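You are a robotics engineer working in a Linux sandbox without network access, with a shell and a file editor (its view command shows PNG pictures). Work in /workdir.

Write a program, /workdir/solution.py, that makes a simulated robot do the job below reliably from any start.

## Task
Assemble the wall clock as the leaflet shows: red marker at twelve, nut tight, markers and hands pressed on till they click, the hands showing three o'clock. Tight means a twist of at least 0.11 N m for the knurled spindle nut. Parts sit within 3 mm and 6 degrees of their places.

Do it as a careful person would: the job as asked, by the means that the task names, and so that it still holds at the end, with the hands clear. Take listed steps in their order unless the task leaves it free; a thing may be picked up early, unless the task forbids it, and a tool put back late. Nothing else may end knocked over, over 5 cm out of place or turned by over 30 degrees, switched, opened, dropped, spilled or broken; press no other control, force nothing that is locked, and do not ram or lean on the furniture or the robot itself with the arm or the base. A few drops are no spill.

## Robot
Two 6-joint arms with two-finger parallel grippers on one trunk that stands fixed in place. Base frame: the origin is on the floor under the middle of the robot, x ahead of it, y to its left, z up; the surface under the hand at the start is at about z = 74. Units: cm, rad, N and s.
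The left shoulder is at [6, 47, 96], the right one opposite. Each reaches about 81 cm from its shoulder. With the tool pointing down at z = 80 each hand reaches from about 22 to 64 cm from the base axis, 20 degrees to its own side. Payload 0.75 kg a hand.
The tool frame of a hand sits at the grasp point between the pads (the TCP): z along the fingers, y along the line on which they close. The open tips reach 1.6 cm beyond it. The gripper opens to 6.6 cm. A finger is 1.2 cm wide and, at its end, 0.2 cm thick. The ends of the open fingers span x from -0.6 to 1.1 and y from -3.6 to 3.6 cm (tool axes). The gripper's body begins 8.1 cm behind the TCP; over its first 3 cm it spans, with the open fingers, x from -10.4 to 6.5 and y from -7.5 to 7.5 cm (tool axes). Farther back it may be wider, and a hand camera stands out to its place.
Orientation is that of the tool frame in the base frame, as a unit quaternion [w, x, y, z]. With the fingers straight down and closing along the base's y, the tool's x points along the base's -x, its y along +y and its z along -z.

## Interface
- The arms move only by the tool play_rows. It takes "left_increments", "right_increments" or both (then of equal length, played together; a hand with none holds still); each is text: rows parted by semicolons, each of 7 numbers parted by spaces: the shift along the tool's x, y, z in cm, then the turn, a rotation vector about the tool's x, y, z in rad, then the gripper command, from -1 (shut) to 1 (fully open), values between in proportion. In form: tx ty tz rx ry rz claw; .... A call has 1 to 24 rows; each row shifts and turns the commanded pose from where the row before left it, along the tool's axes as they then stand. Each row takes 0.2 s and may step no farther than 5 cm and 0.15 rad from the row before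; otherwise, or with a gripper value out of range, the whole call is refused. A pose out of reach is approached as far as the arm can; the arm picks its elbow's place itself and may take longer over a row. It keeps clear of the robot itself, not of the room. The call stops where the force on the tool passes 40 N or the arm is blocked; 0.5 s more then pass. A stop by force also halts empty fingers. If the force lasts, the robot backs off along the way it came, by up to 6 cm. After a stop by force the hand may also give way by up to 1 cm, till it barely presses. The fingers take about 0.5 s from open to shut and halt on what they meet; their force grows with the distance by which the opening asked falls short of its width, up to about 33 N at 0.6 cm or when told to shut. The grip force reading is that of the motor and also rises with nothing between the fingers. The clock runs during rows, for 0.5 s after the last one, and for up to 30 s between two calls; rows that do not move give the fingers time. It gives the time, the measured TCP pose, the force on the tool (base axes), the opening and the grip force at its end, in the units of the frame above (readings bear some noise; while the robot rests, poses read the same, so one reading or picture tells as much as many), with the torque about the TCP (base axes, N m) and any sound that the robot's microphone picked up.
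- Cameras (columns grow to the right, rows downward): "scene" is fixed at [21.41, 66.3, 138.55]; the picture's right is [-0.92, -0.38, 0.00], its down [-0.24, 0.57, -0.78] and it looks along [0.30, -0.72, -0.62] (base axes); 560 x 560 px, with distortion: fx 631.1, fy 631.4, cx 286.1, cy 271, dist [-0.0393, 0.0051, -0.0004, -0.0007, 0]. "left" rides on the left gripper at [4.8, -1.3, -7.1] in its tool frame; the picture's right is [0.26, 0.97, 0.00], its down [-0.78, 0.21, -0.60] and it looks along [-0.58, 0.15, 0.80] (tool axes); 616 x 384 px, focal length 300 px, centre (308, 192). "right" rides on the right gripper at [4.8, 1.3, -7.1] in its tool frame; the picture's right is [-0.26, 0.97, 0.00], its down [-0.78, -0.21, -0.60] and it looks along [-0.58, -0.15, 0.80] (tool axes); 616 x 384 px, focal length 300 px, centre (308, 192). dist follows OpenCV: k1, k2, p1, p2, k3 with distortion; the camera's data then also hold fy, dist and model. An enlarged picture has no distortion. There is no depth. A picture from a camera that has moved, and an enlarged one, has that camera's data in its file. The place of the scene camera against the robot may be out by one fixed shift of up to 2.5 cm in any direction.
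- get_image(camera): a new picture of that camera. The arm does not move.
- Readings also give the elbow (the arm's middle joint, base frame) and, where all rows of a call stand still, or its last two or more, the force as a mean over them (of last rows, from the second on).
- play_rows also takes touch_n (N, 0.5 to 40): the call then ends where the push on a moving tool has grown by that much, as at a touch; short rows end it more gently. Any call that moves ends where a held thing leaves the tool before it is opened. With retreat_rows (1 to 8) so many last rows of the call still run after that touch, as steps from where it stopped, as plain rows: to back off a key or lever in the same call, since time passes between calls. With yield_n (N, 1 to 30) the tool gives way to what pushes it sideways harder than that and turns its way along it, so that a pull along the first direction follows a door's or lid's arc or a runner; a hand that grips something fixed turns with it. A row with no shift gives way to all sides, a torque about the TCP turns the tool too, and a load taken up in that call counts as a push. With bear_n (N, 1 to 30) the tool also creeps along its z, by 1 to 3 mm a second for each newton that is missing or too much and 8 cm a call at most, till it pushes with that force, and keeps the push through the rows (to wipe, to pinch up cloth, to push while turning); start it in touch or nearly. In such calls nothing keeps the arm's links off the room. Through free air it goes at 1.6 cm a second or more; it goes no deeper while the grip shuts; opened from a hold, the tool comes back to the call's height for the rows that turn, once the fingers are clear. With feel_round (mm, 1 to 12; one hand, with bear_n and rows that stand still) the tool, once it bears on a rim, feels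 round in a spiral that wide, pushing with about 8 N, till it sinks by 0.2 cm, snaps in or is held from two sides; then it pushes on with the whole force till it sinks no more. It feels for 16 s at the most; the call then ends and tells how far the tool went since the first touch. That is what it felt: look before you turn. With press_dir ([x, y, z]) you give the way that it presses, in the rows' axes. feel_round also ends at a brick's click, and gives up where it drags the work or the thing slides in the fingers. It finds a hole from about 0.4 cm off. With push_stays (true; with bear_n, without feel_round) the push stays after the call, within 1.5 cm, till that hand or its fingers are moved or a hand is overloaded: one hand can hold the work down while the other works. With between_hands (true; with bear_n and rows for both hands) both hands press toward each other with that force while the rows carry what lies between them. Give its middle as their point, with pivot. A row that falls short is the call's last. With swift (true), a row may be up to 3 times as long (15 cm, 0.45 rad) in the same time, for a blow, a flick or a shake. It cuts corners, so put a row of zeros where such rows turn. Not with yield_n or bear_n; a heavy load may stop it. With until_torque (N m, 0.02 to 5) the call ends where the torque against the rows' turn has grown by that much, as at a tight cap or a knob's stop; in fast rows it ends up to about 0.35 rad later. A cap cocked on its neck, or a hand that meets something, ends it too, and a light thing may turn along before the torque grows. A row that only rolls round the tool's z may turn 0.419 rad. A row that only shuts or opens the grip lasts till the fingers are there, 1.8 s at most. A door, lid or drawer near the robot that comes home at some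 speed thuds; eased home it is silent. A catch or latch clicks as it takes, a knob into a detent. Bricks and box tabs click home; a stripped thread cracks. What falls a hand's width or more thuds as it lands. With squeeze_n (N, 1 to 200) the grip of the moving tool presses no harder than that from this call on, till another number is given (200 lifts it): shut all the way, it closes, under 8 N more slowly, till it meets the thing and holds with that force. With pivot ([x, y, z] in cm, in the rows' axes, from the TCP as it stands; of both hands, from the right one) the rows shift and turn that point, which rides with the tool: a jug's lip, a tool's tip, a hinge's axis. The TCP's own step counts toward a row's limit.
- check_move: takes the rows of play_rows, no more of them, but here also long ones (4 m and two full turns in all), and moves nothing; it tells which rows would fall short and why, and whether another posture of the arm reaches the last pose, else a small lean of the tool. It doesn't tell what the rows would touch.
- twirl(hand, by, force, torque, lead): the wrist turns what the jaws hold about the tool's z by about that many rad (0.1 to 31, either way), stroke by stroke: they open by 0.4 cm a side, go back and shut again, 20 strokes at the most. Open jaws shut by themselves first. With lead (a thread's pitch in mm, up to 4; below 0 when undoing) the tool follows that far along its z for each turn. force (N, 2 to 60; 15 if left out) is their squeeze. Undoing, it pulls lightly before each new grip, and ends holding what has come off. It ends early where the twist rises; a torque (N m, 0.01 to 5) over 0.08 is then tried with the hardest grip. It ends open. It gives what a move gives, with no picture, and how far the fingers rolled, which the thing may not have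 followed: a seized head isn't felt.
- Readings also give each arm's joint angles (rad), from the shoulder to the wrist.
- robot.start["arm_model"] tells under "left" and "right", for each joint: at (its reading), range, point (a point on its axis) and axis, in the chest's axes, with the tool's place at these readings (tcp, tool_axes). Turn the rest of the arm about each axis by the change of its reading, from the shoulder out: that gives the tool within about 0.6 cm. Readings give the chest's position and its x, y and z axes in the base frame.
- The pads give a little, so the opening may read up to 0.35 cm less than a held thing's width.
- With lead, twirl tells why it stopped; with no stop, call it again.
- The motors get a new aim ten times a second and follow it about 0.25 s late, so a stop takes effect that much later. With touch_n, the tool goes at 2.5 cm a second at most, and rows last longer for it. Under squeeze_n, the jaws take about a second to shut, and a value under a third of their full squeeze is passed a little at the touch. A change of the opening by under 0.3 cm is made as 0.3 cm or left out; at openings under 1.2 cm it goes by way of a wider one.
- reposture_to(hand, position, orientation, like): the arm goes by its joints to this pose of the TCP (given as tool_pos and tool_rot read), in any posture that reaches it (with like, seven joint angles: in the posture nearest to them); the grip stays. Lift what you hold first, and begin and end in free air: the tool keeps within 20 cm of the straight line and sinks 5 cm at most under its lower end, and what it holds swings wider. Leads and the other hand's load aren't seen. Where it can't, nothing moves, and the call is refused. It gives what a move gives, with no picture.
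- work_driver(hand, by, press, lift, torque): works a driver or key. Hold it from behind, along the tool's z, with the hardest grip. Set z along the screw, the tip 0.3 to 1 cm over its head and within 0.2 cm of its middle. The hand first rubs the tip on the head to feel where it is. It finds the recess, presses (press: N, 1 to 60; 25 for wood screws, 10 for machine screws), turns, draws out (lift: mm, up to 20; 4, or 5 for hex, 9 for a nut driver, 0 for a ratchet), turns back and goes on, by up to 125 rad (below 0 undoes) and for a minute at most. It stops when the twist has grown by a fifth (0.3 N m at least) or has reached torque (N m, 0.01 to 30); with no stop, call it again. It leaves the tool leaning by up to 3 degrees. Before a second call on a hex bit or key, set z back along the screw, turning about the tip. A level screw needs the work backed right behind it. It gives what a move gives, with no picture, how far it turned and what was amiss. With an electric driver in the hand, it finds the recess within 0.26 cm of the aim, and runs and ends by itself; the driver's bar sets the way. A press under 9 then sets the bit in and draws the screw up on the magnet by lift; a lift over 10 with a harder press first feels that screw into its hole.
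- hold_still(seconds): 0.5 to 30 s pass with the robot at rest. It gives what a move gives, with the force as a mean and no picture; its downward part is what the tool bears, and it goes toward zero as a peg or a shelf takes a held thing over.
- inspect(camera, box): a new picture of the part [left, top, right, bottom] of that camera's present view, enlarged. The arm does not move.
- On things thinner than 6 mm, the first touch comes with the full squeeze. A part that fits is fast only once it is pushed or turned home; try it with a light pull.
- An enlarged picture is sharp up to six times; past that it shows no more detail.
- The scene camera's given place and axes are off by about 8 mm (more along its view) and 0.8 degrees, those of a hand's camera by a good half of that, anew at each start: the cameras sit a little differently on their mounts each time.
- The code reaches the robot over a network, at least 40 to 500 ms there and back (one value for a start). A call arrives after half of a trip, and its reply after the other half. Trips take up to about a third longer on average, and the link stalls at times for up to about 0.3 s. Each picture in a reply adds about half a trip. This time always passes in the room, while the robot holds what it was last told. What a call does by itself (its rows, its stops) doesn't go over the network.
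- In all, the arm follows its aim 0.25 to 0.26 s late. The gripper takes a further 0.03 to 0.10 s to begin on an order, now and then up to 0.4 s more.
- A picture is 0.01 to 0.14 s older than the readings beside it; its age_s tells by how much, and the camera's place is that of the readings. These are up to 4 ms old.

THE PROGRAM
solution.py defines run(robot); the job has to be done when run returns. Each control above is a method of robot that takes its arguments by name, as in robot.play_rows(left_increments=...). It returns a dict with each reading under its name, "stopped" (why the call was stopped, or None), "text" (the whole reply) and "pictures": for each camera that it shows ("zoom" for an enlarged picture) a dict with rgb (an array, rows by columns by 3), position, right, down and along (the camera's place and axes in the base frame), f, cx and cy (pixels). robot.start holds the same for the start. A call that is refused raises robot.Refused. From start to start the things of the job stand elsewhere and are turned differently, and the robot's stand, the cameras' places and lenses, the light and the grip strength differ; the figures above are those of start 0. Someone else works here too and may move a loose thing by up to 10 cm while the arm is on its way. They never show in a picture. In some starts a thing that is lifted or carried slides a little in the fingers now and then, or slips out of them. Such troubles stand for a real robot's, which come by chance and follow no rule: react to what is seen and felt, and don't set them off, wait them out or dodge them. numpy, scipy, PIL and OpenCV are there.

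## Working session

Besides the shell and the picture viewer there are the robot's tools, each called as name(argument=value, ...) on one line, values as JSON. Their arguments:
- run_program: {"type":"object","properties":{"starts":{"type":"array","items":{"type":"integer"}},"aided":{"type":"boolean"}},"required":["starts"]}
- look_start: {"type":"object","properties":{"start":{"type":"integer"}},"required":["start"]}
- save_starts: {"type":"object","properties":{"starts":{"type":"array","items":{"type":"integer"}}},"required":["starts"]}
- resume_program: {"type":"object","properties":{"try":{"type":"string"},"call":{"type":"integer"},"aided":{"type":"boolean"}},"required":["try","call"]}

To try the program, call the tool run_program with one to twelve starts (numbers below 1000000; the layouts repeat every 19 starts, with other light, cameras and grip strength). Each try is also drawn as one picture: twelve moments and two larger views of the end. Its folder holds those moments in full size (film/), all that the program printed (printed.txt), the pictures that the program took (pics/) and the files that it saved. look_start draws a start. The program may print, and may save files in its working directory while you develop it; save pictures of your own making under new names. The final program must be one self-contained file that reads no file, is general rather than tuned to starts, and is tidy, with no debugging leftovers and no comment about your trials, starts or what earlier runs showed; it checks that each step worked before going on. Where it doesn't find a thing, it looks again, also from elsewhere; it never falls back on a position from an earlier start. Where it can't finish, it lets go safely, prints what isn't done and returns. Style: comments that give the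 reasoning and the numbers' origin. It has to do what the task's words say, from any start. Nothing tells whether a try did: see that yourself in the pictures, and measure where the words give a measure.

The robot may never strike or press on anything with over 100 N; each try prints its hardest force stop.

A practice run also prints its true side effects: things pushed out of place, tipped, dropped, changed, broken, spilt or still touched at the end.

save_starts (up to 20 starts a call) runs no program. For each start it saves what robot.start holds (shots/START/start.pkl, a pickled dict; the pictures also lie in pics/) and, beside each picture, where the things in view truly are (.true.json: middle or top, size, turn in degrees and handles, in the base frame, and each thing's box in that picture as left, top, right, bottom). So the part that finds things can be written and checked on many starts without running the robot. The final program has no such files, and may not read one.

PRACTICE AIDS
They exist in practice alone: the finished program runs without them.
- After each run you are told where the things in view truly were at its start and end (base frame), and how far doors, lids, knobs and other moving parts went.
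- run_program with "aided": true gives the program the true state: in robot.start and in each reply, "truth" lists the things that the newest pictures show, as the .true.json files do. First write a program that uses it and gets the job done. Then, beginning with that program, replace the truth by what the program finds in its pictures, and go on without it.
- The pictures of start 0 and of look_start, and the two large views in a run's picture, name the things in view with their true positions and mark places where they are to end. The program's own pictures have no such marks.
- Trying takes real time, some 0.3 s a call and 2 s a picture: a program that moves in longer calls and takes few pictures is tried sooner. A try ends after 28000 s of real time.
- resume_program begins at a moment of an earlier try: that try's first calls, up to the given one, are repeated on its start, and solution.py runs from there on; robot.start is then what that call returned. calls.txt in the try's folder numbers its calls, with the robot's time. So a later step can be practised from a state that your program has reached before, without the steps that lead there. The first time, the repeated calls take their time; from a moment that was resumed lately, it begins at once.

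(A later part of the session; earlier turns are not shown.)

```bash
cd /workdir; cat dev/src/80_carry.py
```

```text
# --------------------------------------------------------------------------
# Handling one part
# --------------------------------------------------------------------------

# Markers and hands click at 15 to 25 N; at 40 N the robot stops by itself.
FIRM, GENTLE = (14, 18, 22, 25, 28, 31, 33, 33), (8, 10, 12, 12)
STROKE = 1.2                  # rad to each side, when turning the nut
# N m: the 0.11 that is asked for, up to 0.09 of the wrist's own friction, and a margin.
TIGHT = 0.25


class Load:
    """A part and the arm that handles it. `hold` is the grip's pose in the part's frame."""

    def __init__(self, cell, arm, part, hold):
        self.cell, self.arm, self.part, self.hold = cell, arm, part, hold
        self.width = part.grip_width(hold)
        self.planned, self.held = hold, False

    def in_grip(self, point):
        """A point of the part, in the grip frame."""
        return apply(inv(self.hold), point)

    def points(self):
        return self.in_grip(np.vstack(self.part.pieces))

    def pose(self):
        return self.arm.grip() @ inv(self.hold)

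    def lose(self, why):
        """Give up knowing where the part is; it may yet have dropped into its place."""
        cell, part, self.held = self.cell, self.part, False
        here = self.arm.grip()[:3, 3]
        if part.kind in SEATS and norm((here - cell.dial.pose[:3, 3])[:2]) < 4:
            part.place = SEATS[part.kind]
        if part.place is None:
            part.pose, cell.lost_at = None, here
        else:
            part.pose = cell.dial.pose @ part.place
        raise Trouble(why)

    def check(self):
        if self.arm.width < self.width - 0.5:
            self.lose("it slipped out of the fingers")

    def descend(self, grip, point, within=0.17):
        """Bring the open fingers down to a pose; False if they met something."""
        for height in (2.6, 1.2, 1.4):
            self.arm.slide(raised(grip, height))
            if not self.arm.lower(grip, point, within=within):
                return False
            # The shoulder may have jumped too far.
            if self.arm.height_over(grip, point) > -0.2:
                break
        return True

    def take(self):
        """Pick it up; False if, seen from close by, it can't be taken with this hold."""
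        cell, arm, part = self.cell, self.arm, self.part
        planned, room = Planner(cell, part).best(arm, self.hold, [part.pose])[1], TIGHTLY
        if planned is None:
            planned, room = Planner(cell, part, TIGHTLY).best(arm, self.hold, [part.pose])[1], BARELY
        arm.open_to(self.width + 2 * GAP)
        cell.travel(arm, raised(planned @ self.hold, HOVER))
        if not cell.see(part, arm.look(part.middle() + drum((max(3.0, part.width), 0)))):
            self.lose("it is no longer where it was")
        # Of the poses that look the same, keep to the one that was planned for.
        T = max(part.pose @ part.spins(), key=lambda T: np.trace(T[:3, :3].T @ planned[:3, :3]))
        grip = T @ self.hold
        planner = Planner(cell, part, room)
        if (norm(untwist(inv(planned) @ T)[3:]) > rad(25) or arm.spare(grip) < planner.spare
                or planner.crowding(grip, self.width + 2 * GAP) == np.inf):
            return False
        if not self.descend(grip, self.in_grip(part.middle(np.eye(4)))):
            self.lose("the fingers met something on their way down")
        arm.open_to(0)
        # The pads give by up to 0.35 cm.
        if not -0.4 < arm.width - self.width < 0.15:
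            self.lose(f"the fingers shut to {arm.width} cm")
        # It now sits where it lay, but midway between the fingers.
        self.hold, self.held = inv(T) @ arm.grip(), True
        across = self.in_grip(np.vstack(part.pieces if part.kind in MARKERS else part.pieces[:1]))[:, 1]
        self.hold = self.hold @ pose([0, (across.min() + across.max()) / 2, 0])
        if part.kind not in MARKERS and abs(T[2, 3] - cell.level - POST) < 0.4:
            cell.posts += [apply(inv(cell.board) @ T, piece) * [1, 1, 0] + UP * (POST + 0.5) for piece in part.pieces]
        part.pose = None
        arm.lift(3)
        self.check()
        return True

    def carry(self, T, height):
        """Bring it to `height` over the pose T."""
        self.cell.travel(self.arm, raised(T @ self.hold, height), self.points())
        self.check()

    def close_up(self, points, margin, frame):
        """A picture round some points of the part, with its camera given in `frame` (in the grip frame)."""
        arm, colour = self.arm, self.part.colour
        around = np.vstack([self.in_grip(points) + corner for corner in box(*[[-margin, margin]] * 3)])
        view = arm.look(apply(arm.grip(), around))
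        view.camera = inv(frame) @ arm.eye
        view.hidden = view.cover(fingers(arm.width), inv(frame), 3)
        if colour != "black":
            # Faces seen at a glancing angle are paler, but belong to the part all the same.
            view.maps[colour] = np.minimum(view.likeness(colour), 0.4)
        return view

    def measure(self):
        """See how it sits: it turns about the closing line and slides under quite small loads."""
        arm, part = self.arm, self.part
        # Work in a frame on the gripped spot with z along the line of sight:
        # that way one picture tells little, and the grasp itself tells more.
        spot = np.array([0, 0, -0.3])
        frame = pose(spot) @ turn(1, heading((spot - arm.eye[:3, 3])[[2, 0]]))
        inside = inv(self.hold @ frame)
        pieces = [apply(inside, piece) for piece in part.pieces]
        sights = [(self.close_up(part.middle(np.eye(4)), max(1.4, 0.6 * part.width), frame), pieces)]
        yaw, best = 5 if part.kind in HANDS else 1, (0, None)
        near, far = ([turn(1, angle) for angle in angles] for angles in ((-20, 0, 20), (-80, -60, -40, 40, 60, 80)))
        # The spindle keeps a part from tipping; a round marker held by its ends only spins, which doesn't matter.
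        if part.place is not None or part.kind == "round" and part.by_ends(self.hold):
            near, far = [], []
        if part.kind in HANDS:
            # A finger on the blade turns it about its hub.
            far += [inside @ turn(2, angle) @ inv(inside) for angle in range(-60, 61, 15)]
        for starts, depth, spin in (([np.eye(4)], 0.02, 2), (near, 0.1, 10), (far, 0.1, 10)):
            if best[0] < 0.8:
                fits = [fit_outline(sights, part.colour, T, [0.2, 0.05, depth, yaw, spin, yaw],
                                    (30, 20, 10, 6, 4, 3, 2)) for T in starts]
                best = max([best] + [(outline_score(sights, part.colour, T), T) for T in fits], key=lambda fit: fit[0])
        score, T = best
        if score < LIKELY:
            return False
        if part.kind in HANDS:
            # It tips by up to 5 degrees between the pads, which only the blade's far end tells from a turn.
            sights.append((self.close_up(np.vstack(part.pieces[1:]), 0.4, frame), pieces))
        # Once the outline fits, its size tells the distance. Against where
        # pegs come to rest in their sockets, that comes out 0.05 cm long.
        T = fit_outline(sights, part.colour, T, [0.2, 0.01, 0.5, yaw, 3, yaw], (6, 4, 3, 2, 2))
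        self.hold = inv(frame @ raised(T, -0.05) @ inside)
        return True

    def release(self):
        self.arm.open_to(self.width + 2 * GAP, squeeze_n=200)
        self.held = False
        self.arm.lift(HOVER - 1)

    def set_down(self, T):
        """Lay it at the pose T, or one that looks the same."""
        T, hold = Planner(self.cell, self.part, BARELY).best(self.arm, self.hold, [T])[1], self.hold
        if T is None:
            raise Trouble("it can't be set down there as it is held")
        self.carry(T, HOVER)
        self.measure()
        if norm(untwist(inv(hold) @ self.hold)[3:]) > rad(15):
            raise Trouble("it has turned in the fingers")
        self.lay(T)

    def lay(self, T):
        arm, part = self.arm, self.part
        arm.slide(raised(T @ self.hold, 2))
        arm.lower(T @ self.hold, self.in_grip(part.middle(np.eye(4))), 0.03, 0.3)
        part.pose = shifted(T, (part.middle(self.pose()) - part.middle(T)) * [1, 1, 0])
        self.release()

    def abandon(self):
        """After a mishap: get clear, and set the part down if it is still in the fingers."""
        arm, planner = self.arm, Planner(self.cell, self.part, BARELY)
        if not self.held:
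            return self.release()
        arm.lift(3 if self.part.place is None else SPINDLE + 1.5)
        self.check()
        self.part.place = None
        self.measure()
        # If it has swung too far round for any place, the table will turn it back.
        for self.hold in (self.hold, self.planned):
            T = planner.haven(arm, self.hold)
            if T is not None:
                self.carry(T, HOVER)
                return self.lay(T)
        raise Trouble("there is no place to set it down")

    def enter(self, T, mouth):
        """Lower it to the pose T, which it begins to enter `mouth` cm higher; how high it stays."""
        arm = self.arm
        grip, lead = T @ self.hold, self.in_grip(-UP * PEG * (self.part.kind in MARKERS))
        arm.slide(raised(grip, mouth + 1.6))
        arm.lower(grip, lead, mouth + 0.5, 0.06)
        stalls, rest = 0, PROUD * (self.part.kind in MARKERS + HANDS)
        for _ in range(20):
            height = arm.height_over(grip, lead)
            if height < rest + 0.15 or stalls == 4:
                break
            if stalls or arm.force[2] > TOUCH:
                # It has met an edge. A light push with no side force lets the chamfers lead it in.
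                arm.push(12)
                stalls = 0 if arm.height_over(grip, lead) < height - 0.1 else stalls + 1
            else:
                arm.steer(grip, lead, max(height - 0.45, rest))
            self.check()
        return arm.height_over(grip, lead)

    def press(self, forces):
        """Push down with a rising force till it clicks, and then ease off."""
        arm = self.arm
        for force in forces:
            if arm.clicked or not arm.push(force):
                break
        self.ease()

    def ease(self):
        """Take the load off the joints, so that the hand doesn't lurch when it lets go."""
        arm = self.arm
        arm.play([forward(arm.shoulder, arm.posture() - 0.005 * SHOULDER)])

    def poke(self, height, forces):
        """Press with the fingertips on a part that stands `height` over its place."""
        cell, arm, part = self.cell, self.arm, self.part
        T = Planner(cell, part, BARELY).best(arm, self.hold, [part.pose])[1]
        # The tips pass on both sides of the spindle where it stands out.
        arm.open_to({"rosette": 2.0, "nut": 1.3, "hour hand": 0.75}.get(part.kind, 0))
        cell.travel(arm, raised(T @ self.hold, HOVER + height))
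        arm.slide(raised(T @ self.hold, 2 + height))
        arm.clicked = False
        arm.lower(T @ self.hold, np.zeros(3), height, 0.1)
        self.press(forces)
        arm.lift(HOVER - 1)

    def screw_down(self, height):
        """Run the nut down from `height` over its seat, and tighten it; True once it takes the twist.

        The robot's own twirl needs an upright tool, which the arm can't
        always hold this far out. So the last joint makes the strokes here.
        """
        cell, arm = self.cell, self.arm
        lowest, axis = self.part.pose @ self.hold, arm.roll_axis()
        # Tips that drag on the rosette shove the dial, and feel like a tight
        # nut. So they keep as high as the nut lets them, and go down with it.
        grip = raised(lowest, max(height - 0.2, 0))
        arm.open_to(self.width + 2 * GAP)
        cell.travel(arm, raised(grip, HOVER))
        if not self.descend(grip, axis, 0.08):
            raise Trouble("the fingers met something on their way down")
        start, seated = arm.posture()[5], False
        while not seated:
            if height < -0.3:
                raise Trouble("it turns and turns")
            arm.set_claw(0)
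            # Friction alone may end a stroke, so the nut's stop is felt for only in the last 2 mm.
            seated = not arm.roll(2 * STROKE, 0.4, squeeze_n=8, **({"until_torque": 0.07} if height < 0.2 else {}))
            self.check()
            height -= PITCH * (arm.posture()[5] - start) / (2 * np.pi)
            grip = raised(lowest, max(height - 0.2, 0))
            arm.set_claw(self.width + 2 * GAP)
            arm.roll(start - arm.command()[5], 0.4, squeeze_n=200)
            if arm.height_over(lowest, axis) < -0.28:
                arm.slide(raised(grip, 0.7))
            arm.lower(grip, axis, within=0.08)
        # The pads slip at 0.2 to 0.5 N m, which spares the thread.
        arm.open_to(0)
        firm = 0
        for _ in range(int(2 * STROKE / 0.08)):
            arm.roll(0.08, 0.1)
            firm += arm.twist > TIGHT
            if firm == 2 or arm.width < self.width - 0.3:
                break
        self.release()
        return firm == 2
```

```bash
cd /workdir; cat dev/wrapper.py; cat dev/build.sh; cat lg.sh; cat /tmp/ya.py; cat /tmp/last.py; cat /tmp/tail.py; ls runs | tail -5; ls runs/052*
```

```text
import sys; sys.path.insert(0,'/workdir/dev')
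import probe
def run(robot): probe.job(robot)
#!/bin/bash
cd /workdir/dev; python3 - <<'P'
import glob
open('clock.py','w').write('\n\n\n'.join(open(f).read().strip('\n') for f in sorted(glob.glob('src/*.py')))+'\n')
P
python3 -m py_compile clock.py
#!/bin/bash
grep -v "TEXT \[\('[^']*so far[^']*'\(, \)\?\)*\]" /workdir/runs/$1/log.txt | awk -v a=${2:-0} -v b=${3:-99999} '$1>=a && $1<=b {$2=""; print}' | sed 's/ marker//; s/black //; s/vs truth //' | cut -c1-${W:-140}
import sys; sys.path.insert(0,'/workdir/dev')
from show import *
for d in sorted(glob.glob('/workdir/runs/04[89]_*/')+glob.glob('/workdir/runs/050_*/')):
    P=pickle.load(open(d+'pics.pkl','rb')); L=open(d+'log.txt').read().split('\n')
    jobs=sorted(int(f.split('_')[-1][:-4]) for f in glob.glob(d+'job_*.pkl'))
    for i,(n,tag,v,pieces,T) in enumerate(P):
        if tag!='gauge' or len(pieces)!=3 or P[i-1][1]!='hand': continue
        hour=np.ptp(pieces[1][:,0])<6; kind='hour hand' if hour else 'minute hand'
        j=pickle.load(open(d+'job_%d.pkl'%[k for k in jobs if k<n][-1],'rb')); c=j.cell
        side=[x for x in L if ' move ' in x and int(x.split()[0])<n][-1].split(' from')[0].split()[-1]; a=c.arms[side=='right']
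        m,_,w,_,H=P[i-1]; W=a.grip(w.posture)@H; off=inv(c.dial.pose@SEATS[kind])@W
        g=[x for x in L if x.split()[:1]==[str(n)] and 'gauge' in x][0]; gy=float(re.findall(r'\[(.*?)\]',g)[0].split()[1])
        hold=inv(H); tr=[x for x in L if ' press ' in x and m<int(x.split()[0])<n]
        G=a.grip(w.posture)
        print(d[14:-1],kind[0],'hold yaw %4d tilt %3d'%(wrap(heading(hold[:2,1])-90),angle_between(hold[:3,2],-UP)),'before: yaw %5.1f roll %5.1f pitch %5.1f z %.2f'%(heading(off[:2,0]),*deg(untwist(off)[3:5]),off[2,3]),'after %5.1f'%gy,'diff %5.1f'%(gy-heading(off[:2,0])),tr[0].split('press')[1] if tr else '')
import sys; sys.path.insert(0,'/workdir/dev')
from show import *
from PIL import Image
ims=[];lab=[]
for d in sorted(glob.glob('/workdir/runs/'+sys.argv[1]+'_*/')):
    fs=[f for f in sorted(glob.glob(d+'pics/*.png'),key=lambda f:int(os.path.basename(f).split('_')[0])) if 'zoom' not in f]
    ims.append(np.array(Image.open(fs[-1]).convert('RGB'))); lab.append(d[14:-1])
sheet(ims,3,scale=0.75,labels=lab)
import sys; sys.path.insert(0,'/workdir/dev')
from show import *
from PIL import Image
d='/workdir/runs/%s/pics/'%sys.argv[1]
fs=[f for f in sorted(glob.glob(d+'*.png'),key=lambda f:int(os.path.basename(f).split('_')[0]))]
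a,b=int(sys.argv[2]),int(sys.argv[3]); fs=fs[a:b or None]
sheet([np.array(Image.open(f).convert('RGB')) for f in fs],3,out='/workdir/pics/m2.png',scale=0.7,labels=[os.path.basename(f) for f in fs])
052_start109
052_start110
052_start111
052_start112
052_start113
runs/052_start107:
calls.txt
film
film.png
pics
printed.txt
solution.py

runs/052_start108:
calls.txt
film
film.png
pics
printed.txt
solution.py

runs/052_start109:
calls.txt
film
film.png
pics
printed.txt
solution.py

runs/052_start110:
calls.txt
film
film.png
pics
printed.txt
solution.py

runs/052_start111:
calls.txt
film
film.png
pics
printed.txt
solution.py

runs/052_start112:
calls.txt
film
film.png
pics
printed.txt
solution.py

runs/052_start113:
calls.txt
film
film.png
pics
printed.txt
solution.py
```

```bash
cd /workdir; cat dev/src/40_arm.py
```

```text
# --------------------------------------------------------------------------
# The arms
# --------------------------------------------------------------------------

# Link lengths and the upper arm's kink, from robot.start["arm_model"].
UPPER, KINK, FORE, HAND = np.hypot(30, 6), np.arctan2(6, 30), 30.0, 20.0

# The joints' ranges less a margin, narrowed so that the elbow never gets
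# straight (0.2) nor the wrist flat (0): there the arm no longer follows. Nor
# does the upper arm lean back far enough to put the elbow into the wall.
JOINT_LOW = np.array([-2.0, -0.3, 0.5, -2.3, 0.33, -2.9])
JOINT_HIGH = np.array([2.0, 1.18, 2.95, 2.3, 2.08, 2.9])

ROW_SHIFT, ROW_TURN = 4.0, 0.14       # a row may step 5 cm and 0.15 rad
FULL_WIDTH = 6.6
TOUCH = 9.0                           # N; on the way down friction alone reads up to 7
SHOULDER = np.eye(6)[1]               # this way the shoulder lowers the arm
STICKING = 0.05                       # rad; it rises only once its command is this far ahead
# N m per rad that a joint lags its command, measured with the fingertips on the table.
STIFFNESS = np.array([300, 220, 450, 150, 280, 100])


def forward(shoulder, q):
    q = deg(q)
    T = pose(shoulder) @ turn(2, q[0]) @ turn(1, q[1] + deg(KINK)) @ pose(UP * UPPER)
    T = T @ turn(1, q[2] - deg(KINK)) @ pose(UP * FORE)
    return T @ turn(2, q[3]) @ turn(1, q[4]) @ turn(2, q[5]) @ pose(UP * HAND)


def inverse(shoulder, T):
    """Joint angles for one pose or many, elbow up; out of reach it comes out straight."""
    x, y, z = (T[..., :3, 3] - HAND * T[..., :3, 2] - shoulder).T
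    swing, out = np.arctan2(y, x), np.hypot(x, y)
    far = np.hypot(out, z)
    upper = np.arctan2(out, z) - np.arccos(np.minimum(1, (UPPER ** 2 + far ** 2 - FORE ** 2) / (2 * UPPER * far)))
    fore = np.arctan2(out - UPPER * np.sin(upper), z - UPPER * np.cos(upper))
    # M is the tool's orientation in the forearm's axes.
    M = Rotation.from_euler("ZY", np.array([swing, fore]).T).inv().as_matrix() @ T[..., :3, :3]
    return np.array([swing, upper - KINK, fore - upper + KINK, np.arctan2(M[..., 1, 2], M[..., 0, 2]),
                     np.arccos(M[..., 2, 2].clip(-1, 1)), np.arctan2(M[..., 2, 1], -M[..., 2, 0])]).T


class Arm:
    """One arm, told where its fingertips are truly to go.

    The readings are off by some degrees. They are put right by `errors`: six
    joint offsets, a shift of the shoulder and the camera's seat on the wrist,
    which calibrate() finds. `eye` is the camera's pose in the grip frame: the
    tool's axes, with the origin between the ends of the fingers.
    """

    def __init__(self, robot, side):
        self.robot, self.side = robot, side
        self.sign = 1 if side == "left" else -1
        self.shoulder = np.add(robot.start["chest position"], robot.start["arm_model"][side]["point"][1])
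        self.errors = np.zeros(15)
        self.claw, self.parked = 1.0, False
        self.clicked, self.catches = False, 0
        self.take(robot.start)
        self.aim, self.anchored = self.tool, False
        self.sag = 0.0            # how far the shoulder hangs below its command on the way down
        self.mount = inv(self.tool) @ self.camera_of(robot.start["pictures"][side])
        # The brightest third of the first picture is mostly the white table.
        rgb = robot.start["pictures"][side]["rgb"].astype(float)
        light = rgb[rgb.mean(2) > np.percentile(rgb.mean(2), 70)]
        self.white = np.median(light / light.mean(1, keepdims=True), axis=0)
        self.eye = shifted(self.mount, [-0.2, 0, -1.55])

    def take(self, reply):
        self.reply = reply
        w, x, y, z = reply[self.side + "_tool_rot"]
        self.tool = pose(reply[self.side + "_tool_pos"], Rotation.from_quat([x, y, z, w]).as_matrix())
        self.width = reply[self.side + "_gripper_width"]
        self.force = np.array(reply[self.side + "_force"])
        self.twist = -np.dot(reply[self.side + "_wrist_torque"], self.tool[:3, 2])
        self.listen(reply)

    def listen(self, reply):
        """A catch snaps as it takes a part, and pops if it lets go again."""
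        for sound in re.findall("snap|click|pop", " ".join(re.findall("heard: .*", reply["text"]))):
            self.clicked = sound != "pop"
            self.catches += 1 if self.clicked else -1

    @staticmethod
    def camera_of(picture):
        axes = np.c_[picture["right"], picture["down"], picture["along"]]
        return pose(picture["position"], Rotation.from_matrix(axes).as_matrix())

    def posture(self):
        return inverse(self.shoulder, self.tool)

    def command(self):
        return inverse(self.shoulder, self.aim)

    def lag(self):
        return self.command() - self.posture()

    def astray(self):
        """Whether it is farther from its command than friction explains, in free air.

        The robot silently cuts short a command that comes too near itself.
        """
        return np.abs(self.lag() + 0.03 * SHOULDER).max() > 0.045

    def camera(self, q=None, errors=None):
        """Where the camera truly is, now or at the joint readings q."""
        q = self.posture() if q is None else q
        e = self.errors if errors is None else errors
        return forward(self.shoulder + e[6:9], q + e[:6]) @ twist(e[9:]) @ self.mount

    def grip(self, q=None):
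        return self.camera(q) @ inv(self.eye)

    def roll_axis(self):
        """Where the last joint's axis passes between the pads, in the grip frame."""
        tool = self.eye @ inv(twist(self.errors[9:]) @ self.mount)
        return tool[:3, 3] - tool[:3, 2] * (tool[2, 3] + 0.3)

    def joints(self, grip):
        """The joint readings that bring the grip frame to this pose."""
        e = self.errors
        tool = grip @ self.eye @ inv(twist(e[9:]) @ self.mount)
        return inverse(self.shoulder + e[6:9], tool) - e[:6]

    def spare(self, grips):
        """How many rad the joints have left at these poses; below 0 out of reach."""
        q = self.joints(grips)
        return np.minimum(q - JOINT_LOW, JOINT_HIGH - q).min(-1)

    def strain(self, grips, hover, least):
        """How awkward it is to work at these poses, coming from `hover` cm above.

        Near a straight elbow or a flat wrist a small step takes a large turn
        of the joints, and the hand jumps by millimetres. Near a joint's end
        nothing is left for a grasp that comes out a little differently.
        """
        cost = 0.2 * (1 - grips[..., 2, 2] ** 2)
        for poses in (grips, raised(grips, hover)):
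            _, _, elbow, _, wrist, roll = self.joints(poses).T
            spare = self.spare(poses)
            cost = cost + np.where(spare > least, 2 * np.maximum(1.0 - elbow, 0) + 2 * np.maximum(0.65 - wrist, 0)
                                   + 0.02 * np.abs(roll) + 8 * np.maximum(0.06 - spare, 0), np.inf)
        return cost

    def play(self, aims, **options):
        """Command these tool poses, a row each; False if that was stopped."""
        rows = []
        for aim in aims:
            step = untwist(inv(self.aim) @ aim)
            most = 0.41 if norm(step[:5]) < 1e-6 else 0.148       # a pure roll may be longer
            for left in range(int(max(norm(step[:3]) / 4.9, norm(step[3:]) / most)) + 1, 0, -1):
                step = untwist(inv(self.aim) @ aim) / left
                rows.append(" ".join(f"{v:.5f}" for v in [*step, self.claw]))
                self.aim = self.aim @ twist(step)
        for first in range(0, len(rows), 24):
            text = ";".join(rows[first:first + 24])
            self.take(self.robot.play_rows(**{self.side + "_increments": text}, **options))
            if self.reply["stopped"]:
                break
        # The hardest push leaves a joint 0.1 rad behind.
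        if self.reply["stopped"] or np.abs(self.lag()).max() > 0.15:
            self.aim, self.anchored = self.tool, False
            return False
        return True

    def follow(self, aims):
        if not self.play(aims):
            raise Trouble(f"the {self.side} arm was held back ({self.reply['stopped'] or 'by its own limits'})")

    def anchor(self):
        """Rows add to a command that can't be read; in free air, set it outright."""
        if self.astray():
            self.aim, self.anchored = self.tool, False
        if not self.anchored:
            x, y, z, w = Rotation.from_matrix(self.aim[:3, :3]).as_quat()
            with suppress(self.robot.Refused):
                self.take(self.robot.reposture_to(hand=self.side, position=self.aim[:3, 3].tolist(),
                                                  orientation=[w, x, y, z],
                                                  like=self.reply[self.side + "_joint angles"]))
                self.anchored = True

    def swing(self, stops):
        """Go by the joints through these postures, so the wrist never turns over."""
        path = []
        for a, b in zip(stops, stops[1:]):
            for n in range(2, 100):
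                aims = [forward(self.shoulder, q) for q in np.linspace(a, b, n)]
                steps = np.array([untwist(inv(p) @ q) for p, q in zip(aims, aims[1:])])
                if norm(steps[:, :3], axis=1).max() < ROW_SHIFT and norm(steps[:, 3:], axis=1).max() < ROW_TURN:
                    break
            path += aims[1:]
        self.follow(path + path[-1:])

    def slide(self, grip):
        """Go to a pose close by, and arrive with the shoulder on its way down.

        The command moves by what is still missing, so that whatever the soft
        joints lag behind it is made good.
        """
        start, wanted = self.command(), self.joints(grip)
        goal = start + wanted - self.posture()
        goal[1] = wanted[1] - self.sag
        if wanted[1] < self.posture()[1] - 0.004:
            self.swing([start, start - STICKING * SHOULDER, goal - 1.2 * STICKING * SHOULDER, goal])
        else:
            self.swing([start, (start + goal) / 2, goal])

    def lift(self, by):
        """Go straight up. The shoulder gets its lead first, or the other joints would drag the hand sideways."""
        lead = -STICKING * norm((self.tool[:3, 3] - self.shoulder)[:2]) / 55
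        return self.play([forward(self.shoulder, inverse(self.shoulder, raised(self.tool, h)) + lead * SHOULDER)
                          for h in np.linspace(0, by, int(by / 0.7) + 2)])

    def steer(self, grip, point, height):
        """One step down toward `height` above a pose, and to right over it.

        What counts is where `point` (grip frame) gets to. Its last millimetres
        sideways are made by the wrist alone, whose joints stick the least; and
        the hand never goes up, as the shoulder would not follow.
        """
        miss = apply(grip, point) - apply(self.grip(), point)
        sink = min(miss[2] + height, 0)
        miss[2] = 0
        if norm(miss) > 0.4:
            return self.slide(raised(grip, self.height_over(grip, point) + sink / 2))
        wrist, along = self.aim[:3, 3] - HAND * self.aim[:3, 2], self.aim[:3, 2]
        miss[2] = -miss @ along / min(along[2], -0.6)
        spin = Rotation.from_rotvec(np.cross(along, miss) / (HAND + 1.5 + point[2])).as_matrix()
        n = int(-sink / 0.5) + 1
        self.follow([pose(wrist + k / n * sink * UP, spin) @ shifted(self.aim, -wrist) for k in range(1, n + 1)])

    def lower(self, grip, point, height=0.0, within=0.17):
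        """Come down to `height` over a pose, and `within` cm beside it; False if it met something first.

        The shoulder moves in jumps of up to 0.45 cm, so the last step is made
        no shorter than that, and the last 0.15 cm are not insisted on.
        """
        for _ in range(12):
            left = self.height_over(grip, point) - height
            if self.force[2] > TOUCH or left < 0.15 and self.off_line(grip, point) < within:
                break
            stay = left if left < 0.15 else 0 if left < 0.9 else max(0.55, 0.45 * left)
            self.steer(grip, point, height + stay)
        return self.height_over(grip, point) - height < 0.25

    def roll(self, angle, step, **options):
        """Let the fingers go where `claw` says, then turn the last joint alone; False if stopped."""
        n = int(abs(angle) / step) + 1
        return self.play([self.aim @ turn(2, deg(angle) * k / n) for k in range(n + 1)], **options)

    def push(self, force):
        """One step toward pushing straight down with `force` N.

        A command that simply lies lower would shove sideways nearly as hard,
        so each joint is given the lead that its share of the force calls for.
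        """
        q, tip = self.posture(), [0, 0, 1.5]
        levers = np.array([apply(forward(self.shoulder, q + d), tip) - apply(forward(self.shoulder, q), tip)
                           for d in np.eye(6) * 1e-4]) / 1e-2
        lead = 0.8 * levers @ (self.force - force * UP) / STIFFNESS
        return self.play([forward(self.shoulder, self.command() + lead)] * 2)

    def height_over(self, grip, point):
        return (apply(self.grip(), point) - apply(grip, point))[2]

    def off_line(self, grip, point):
        return norm((apply(self.grip(), point) - apply(grip, point))[:2])

    def set_claw(self, width):
        self.claw = float(np.clip(2 * width / FULL_WIDTH - 1, -1, 1))

    def open_to(self, width, **options):
        self.set_claw(width)
        self.play([self.aim], **options)

    def look(self, points=None):
        """A picture; with `points`, enlarged round them if that is worth it."""
        part = None
        if points is not None:
            picture = self.robot.start["pictures"][self.side]
            size = np.array(picture["rgb"].shape[1::-1])
            uv = View(picture, self.camera()).project(points)
            # Past six times an enlargement shows no more.
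            half = size / 2 * np.clip(np.max(np.ptp(uv, axis=0) / size), 1 / 6, 1)
            middle = np.clip((uv.min(0) + uv.max(0)) / 2, half, size - half)
            if half[0] < 0.45 * size[0]:
                part = [int(round(v)) for v in (*(middle - half), *(middle + half))]
        reply = self.robot.inspect(camera=self.side, box=part) if part else self.robot.get_image(camera=self.side)
        picture = reply["pictures"]["zoom" if part else self.side]
        self.listen(reply)
        # The arm creeps, so the picture's own pose is the better reading.
        self.tool = self.camera_of(picture) @ inv(self.mount)
        view = View(picture, self.camera(), self.white)
        view.posture = self.posture()
        view.hidden = view.cover(fingers(self.width, 6.7), self.grip(), view.f / 150)
        return view

    def facing(self, point, distance, yaw, tilt, above=0.0):
        """The grip pose from which the camera sees `point` that far off.

        The point comes `above` degrees over the picture's middle, where the
        fingers hide less.
        """
        T = pointing(yaw, tilt)
        ray = apply(self.eye, distance * np.array([0, -np.sin(rad(above)), np.cos(rad(above))]))
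        return pose(point - T[:3, :3] @ ray, T[:3, :3])

    def find_fingers(self):
        """Measure `eye` from the fingers' outline at three openings; False if that isn't clear."""
        sights = []
        for width in (1.6, 4.0, FULL_WIDTH):
            self.open_to(width)
            self.play([self.aim] * 2)
            view = self.look(apply(self.grip(), box([-2, 2], [-4.5, 4.5], [0])))
            view.camera, view.hidden = self.eye, 0 * view.hidden
            sights.append((view, fingers(self.width)))
        # The camera sits up to 0.8 cm off its drawing, so begin all round.
        fits = [fit_outline(sights, "black", pose([x, y, 0]), [1, 1, 1, 1, 1, 1], (30, 16, 8), np.eye(4))
                for x in (-0.6, 0, 0.6) for y in (-0.6, 0, 0.6)]
        T = max(fits, key=lambda T: outline_score(sights, "black", T))
        T = fit_outline(sights, "black", T, [1, 1, 1, 1, 1, 1], prior=np.eye(4))
        if outline_score(sights, "black", T) < SURE:
            return False
        self.eye = inv(T) @ self.eye
        return True
```

```bash
cd /workdir; cat dev/src/55_parts.py; cat dev/src/70_plan.py
```

```text
# --------------------------------------------------------------------------
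# The parts: how they can lie, how they are told apart, how they are held
# --------------------------------------------------------------------------

MARKERS, HANDS = ("round", "square"), ("hour hand", "minute hand")
# Slack in a fit. One picture tells height and tilt poorly, so these are left
# free only for a part that fits no way of resting: it leans on something.
RESTING, LEANING = [0.5, 0.5, 0.03, 0.5, 0.5, 20], [0.5, 0.5, 0.6, 25, 25, 20]


class Part:
    """A part, and where it is (None while that is not known)."""

    def __init__(self, kind, colour):
        self.kind, self.colour = kind, colour
        self.name = f"{colour} {kind}" + " marker" * (kind in MARKERS)
        self.pieces = SHAPES[kind]
        self.width, self.height = np.ptp(self.pieces[0], axis=0)[1:]
        self.pose = None
        self.place = None         # in the dial's frame, once it has been put there
        self.clicked, self.done, self.tries, self.fault = False, False, 0, ""

    def middle(self, T=None):
        """The middle of the head, disc or hub."""
        return apply(self.pose if T is None else T, UP * self.height / 2)

    def points(self, T=None):
        return apply(self.pose if T is None else T, np.vstack(self.pieces))

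    def slabs(self):
        return [bounds(apply(self.pose, piece)) for piece in self.pieces]

    def lying(self, floor, yaw):
        """Its pose when it lies by itself with its middle over the point `floor`."""
        if self.kind not in MARKERS:
            return pose(floor) @ turn(2, yaw)
        return (pose(floor + UP * self.width / 2) @ turn(2, yaw) @ turn(1, 90)
                @ pose(-UP * self.height / 2))

    def ends(self):
        """How a marker stands on a floor: on its peg (it takes a tilt of 11 degrees to topple), or on its head."""
        return [pose(UP * PEG), pose(UP * self.height) @ turn(0, 180)]

    def spins(self):
        """The turns about its axis that leave it looking the same."""
        step = 360 if self.kind in HANDS else 90 if self.kind == "square" else 15
        return np.array([turn(2, angle) for angle in range(0, 360, step)])

    def holds(self, cramped=False):
        """The ways to hold it: grip pose in its frame, and what each is worth less."""
        beyond = pose(UP * 0.3)           # the tips pass the gripped spot by this much
        if self.kind in MARKERS and cramped:
            # Against a wall: off its middle, askew, or with one finger passing it closely.
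            grips = ([pose(UP * z) @ pointing(0, side * tilt) for z in (0.25, 1.2)
                      for tilt in (55, 70, 85, 100, 125) for side in (-1, 1)]
                     + [pose([x, 0, 0.2]) @ turn(0, side) @ turn(1, tilt)
                        for side in (-90, 90) for x in (-0.4, 0.4) for tilt in (-25, 0, 25)])
            return [(grip @ turn(2, skew) @ pose([0, y, 0.3]), 0.9 + 2 * abs(y) + 0.03 * abs(skew))
                    for grip in grips for y, skew in ((0, 0), (-0.22, 0), (0.22, 0), (0, -18), (0, 18))]
        if self.kind in MARKERS:
            # A lying marker is stood up by taking it aslant and setting it
            # down aslant, the two slants making 90 degrees. The wider angles
            # only shift it or tip it off its head, and a hold between head
            # and peg's end only shifts it.
            sides = (20, 30, 40, 46, 50, 54, 70, 90, 110, 130, 140, 160, 180, -40, -70, -90, -110, -130, -140, -160)
            return ([(pose(UP * (0.92 if abs(tilt) < 120 else 0.48)) @ pointing(0, tilt) @ beyond, 0.0)
                     for tilt in sides]
                    + [(pose(UP * 0.2) @ turn(0, side) @ turn(1, tilt) @ beyond, 0.6)
                       for side in (-90, 90) for tilt in (-50, -40, -25, 0, 25, 40, 50)])
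        holds = []
        for yaw in range(0, 360, 15) if self.kind in HANDS else [0]:
            # Unless the tips pass on both sides of a hand's blade they stay over it, on just 3 mm of the hub.
            # They then reach farther past it, which brings their lowest edge nearer to its middle.
            high = self.kind in HANDS and abs(wrap(yaw, 180)) > 15
            lowest, past = (0.43, 0.55) if high else (0.2, 0.3)
            # Past 50 degrees the camera sees it edge on, which tells less.
            for tilt in (-20, 0, 10, 20, 30, 38, 46, 52):
                z = lowest + past * np.cos(rad(tilt)) + 0.5 * abs(np.sin(rad(tilt)))
                holds.append((pose(UP * z) @ pointing(yaw, tilt) @ pose(UP * past), 1.5 * high + 0.5 * (tilt > 50)))
        return holds

    @staticmethod
    def by_ends(hold):
        return abs(hold[2, 1]) > 0.7

    def grip_width(self, hold):
        """How wide it is between the fingers."""
        return np.ptp(np.vstack(self.pieces)[:, 2]) if self.by_ends(hold) else self.width

    def fit(self, view, T, slack, reaches=(20, 10, 6, 4, 3, 2)):
        """The outline score and its pose, as this view shows it near T."""
        sights = [(view, self.pieces)]
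        T = fit_outline(sights, self.colour, T, slack, reaches)
        if self.kind == "round" and abs(T[2, 2]) < 0.7:
            # Its roll can't be seen; keep y level, as the fingers will close along it.
            T = T @ turn(2, heading(T[2, :2]) + 180)
        return outline_score(sights, self.colour, T), T

    def resting(self, view, uv, levels, supports):
        """All the poses in which it could rest under pixel `uv`."""
        step = 6 if self.kind in HANDS else 15 if self.kind in MARKERS else 360
        for name, level in levels.items():
            floor = view.on_plane(uv, pose(UP * (level + self.height / 2)))[0] + UP * level
            low, high = (ground(floor, supports, margin) for margin in (-1, 1))
            if self.kind not in MARKERS and name == "post" or min(abs(level - low), abs(level - high)) < 0.2:
                yield from (self.lying(floor, yaw) for yaw in range(0, 360, step))
                if self.kind in MARKERS:
                    # It may stand in a rack's hole, loose in a socket, or on its peg or its head.
                    for end in [np.eye(4)] if name == "rack" else self.ends() + [pose(UP * PROUD)] * (name == "dial"):
                        floor = view.on_plane(uv, pose(UP * (level + self.middle(end)[2])))[0] + UP * level
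                        yield from (pose(floor) @ turn(2, yaw) @ end
                                    for yaw in (range(0, 90, step) if self.kind == "square" else [0]))

    def recognise(self, view, poses, supports, slack=RESTING):
        """The score and pose of the best fit that starts from one of these poses."""
        def merit(fit):
            # It can't be sunk into anything, and no marker is up on a post. In
            # doubt take it to be the higher: the hand then stays clear of it.
            score, T = fit
            sunk = max(-0.2 - clearance(apply(T, self.pieces[0]), supports), 0)
            aloft = self.points(T)[:, 2].min() > ground(self.middle(T), supports, 0.2) + 0.4
            return score - 0.3 * sunk - 0.1 * (aloft and self.kind in MARKERS) + 0.04 * T[2, 3]

        rough = sorted((align(view, self.pieces, self.colour, T) for T in poses), key=merit, reverse=True)
        return max((self.fit(view, T, slack) for _, T in rough[:6]), default=(0, None), key=merit)


def disc(size):
    return cv2.getStructuringElement(cv2.MORPH_ELLIPSE, (int(size) | 1, int(size) | 1))


def spots(view, colour, width, level):
    """Points at `level` where there is a patch of this colour, about `width` across."""
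    plane, half, scale = pose([*view.camera[:2, 3], level]), 32, 8
    like, valid = view.flat(plane, half, scale, view.likeness(colour))
    # Drop what is under 1.1 cm across (holes, blades, chips) or over 6 cm.
    like = cv2.morphologyEx(cv2.GaussianBlur(like, (0, 0), 1.5), cv2.MORPH_OPEN, disc(1.1 * scale))
    like -= cv2.morphologyEx(like, cv2.MORPH_OPEN, disc(6 * scale))
    like = cv2.filter2D(like, -1, disc(width * scale) / disc(width * scale).sum())
    # The parts stand out by 0.45 or more, mostly by 0.7.
    peaks = (like == cv2.dilate(like, disc(2.4 * scale))) & (like > 0.4)
    v, u = np.nonzero(peaks & (cv2.erode(valid, disc(3 * scale)) > 0))
    return apply(plane, np.c_[u / scale - half, half - v / scale, 0 * u])
# --------------------------------------------------------------------------
# Choosing arm, hold and way
# --------------------------------------------------------------------------

HOVER = 4.0                   # the hand comes in from this high above its work
GAP = 0.42                    # between each open finger and the part
# The room that the hand (cm) and the joints (rad) must have. A plan under way is
# not given up for the millimetre or two by which things come out differently.
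AMPLY, TIGHTLY, BARELY = (0.08, 0.0), (-0.04, -0.02), (-0.25, -0.04)


class Planner:
    """Weighs the ways to move one part. A cost of 1 is about as bad as one more regrasp."""

    def __init__(self, cell, part, room=AMPLY, without=()):
        self.cell, self.part, (self.least, self.spare) = cell, part, room
        self.slabs = np.array(cell.obstacles(without=[part, *without]))

    def crowding(self, grip, width):
        """The cost of how close the hand comes to things at this pose."""
        distance = gaps(grip[:3, 3], self.slabs)[0][:, 0]
        beside, over = gaps(apply(grip, finger_skin(width)), self.slabs[distance < 10])
        # The tips are meant to come close to what lies under them.
        room = signed_distance(beside, over + 0.4 * (over.min(1, keepdims=True) > 0.03)).min()
        if room > self.least:
            room = min(room, clearance(apply(grip, BODY), self.slabs[distance < 22]) - 0.3)
        return 3 * max(0.5 - room, 0) if room > self.least else np.inf

    def best(self, arm, hold, poses, limit=np.inf):
        """Of these poses of the part and their like, the cheapest to hold it at, if under `limit`."""
        poses = (np.reshape(poses, (-1, 1, 4, 4)) @ self.part.spins()).reshape(-1, 4, 4)
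        grips = poses @ hold
        # The fingers point down to within 60 degrees and close nearly level.
        upright = (grips[:, 2, 2] < -0.5) & (np.abs(grips[:, 2, 1]) < 0.24)
        poses, grips, found = poses[upright], grips[upright], (np.inf, None)
        if len(poses):
            costs = arm.strain(grips, HOVER, self.spare) + 2 * np.abs(grips[:, 2, 1])
            for k in np.argsort(costs):
                if costs[k] >= limit:
                    break
                cost = costs[k] + self.crowding(grips[k], self.part.grip_width(hold) + 2 * GAP)
                if cost < limit:
                    limit, found = cost, (cost, poses[k])
        return found

    def ways(self, poses, holds):
        """(cost, arm, hold) for each way to have it in hand at one of these poses."""
        # After mishaps some chance enters, or the same way would be tried for ever.
        chance = 0.3 * np.clip(self.part.tries - 2, 0, 3)
        ways = [(self.best(arm, hold, poses)[0] + extra + self.cell.random.uniform(0, chance), arm, hold)
                for arm in self.cell.arms for hold, extra in holds]
        return sorted((way for way in ways if way[0] < np.inf), key=lambda way: way[0])

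    def cheapest(self, ways, poses, limit=np.inf):
        """Of `ways`, the one that also serves best at one of these poses."""
        found = (np.inf, None, None)
        for cost, arm, hold in ways:
            if cost < limit:
                cost += self.best(arm, hold, poses, limit - cost)[0]
                if cost < limit:
                    limit, found = cost, (cost, arm, hold)
        return found

    def free_places(self):
        """Poses, at random, in which the part would rest on one level and well clear of all else."""
        part, supports, random = self.part, self.cell.supports(), self.cell.random
        for x, y, yaw in random.uniform([27, -36, 0], [62, 36, 360], (2500, 3)):
            floor = np.array([x, y, 0])
            floor[2] = ground(floor, supports[:2])
            T = part.lying(floor, yaw)
            beside, over = gaps(part.points(T)[::3], self.slabs)
            inside, outside = beside.max(1) < -1, beside.min(1) > 1
            if (inside & (over.min(1) > -0.01) | outside & (beside.min(1) > 2 * (over.min(1) < 0))).all():
                # Were it moved 10 cm toward the platform, it should still be in reach.
                risk = 0.12 * max(31 - x, 0)
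                yield T, risk
                if part.kind in MARKERS:
                    yield from ((pose(floor) @ turn(2, yaw) @ end, risk + 0.4) for end in part.ends())

    def stopover(self, picks, puts, limit=np.inf):
        """The best place to set it down on its way: cost, arm, hold and that place."""
        found = (np.inf, None, None, None)
        for count, (T, extra) in enumerate(self.free_places()):
            if count > 600 and limit < np.inf:
                break
            extra += 0.005 * norm((T - self.part.pose)[:3, 3])
            cost, arm, hold = self.cheapest(picks, [T], limit - extra - puts[0][0])
            cost += extra
            if cost < limit:
                cost += self.cheapest(puts, [T], limit - cost)[0]
            if cost < limit:
                limit, found = cost, (cost, arm, hold, T)
        return found

    def haven(self, arm, hold):
        """A good place nearby to set down what the arm holds, or None."""
        found = (np.inf, None)
        for T, extra in islice(self.free_places(), 600):
            extra += 0.02 * norm((T - arm.grip())[:3, 3])
            cost, T = self.best(arm, hold, [T], found[0] - extra)
            if T is not None:
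                found = (cost + extra, T)
        return found[1]

    def picks(self):
        """The ways to take it from where it is."""
        ways = self.ways([self.part.pose], self.part.holds())
        if self.part.kind in MARKERS and (not ways or ways[0][0] > 1):
            ways += self.ways([self.part.pose], self.part.holds(cramped=True))
        return sorted(ways, key=lambda way: way[0])[:12]

    def aside(self, picks):
        """A move to any place where it is easy to get at."""
        easy = [(0, arm, hold) for arm in self.cell.arms for hold, _ in self.part.holds()
                if 40 < angle_between(hold[:3, 2], -UP) < 60 and hold[0, 2] > 0]
        return self.stopover(picks, easy) if picks else (np.inf, None, None, None)

    def plan(self, goals):
        """Cost, arm, hold, and a place to stop over at (None if it can go straight to a goal)."""
        # The camera must see under a marker that is to be fitted.
        holds = [(hold, extra) for hold, extra in self.part.holds() if self.part.kind not in MARKERS or hold[0, 2] > 0]
        picks, puts = self.picks(), self.ways(goals, holds)
        if not picks or not puts:
            return np.inf, None, None, None
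        direct = self.cheapest(puts, [self.part.pose])
        if direct[0] > 1 + picks[0][0] + puts[0][0]:
            cost, *move = self.stopover(picks, puts, direct[0] - 1)
            if cost < np.inf:
                return cost + 1, *move
        if direct[0] == np.inf:
            cost, *move = self.aside(picks)
            return cost + 2, *move
        return *direct, None
```

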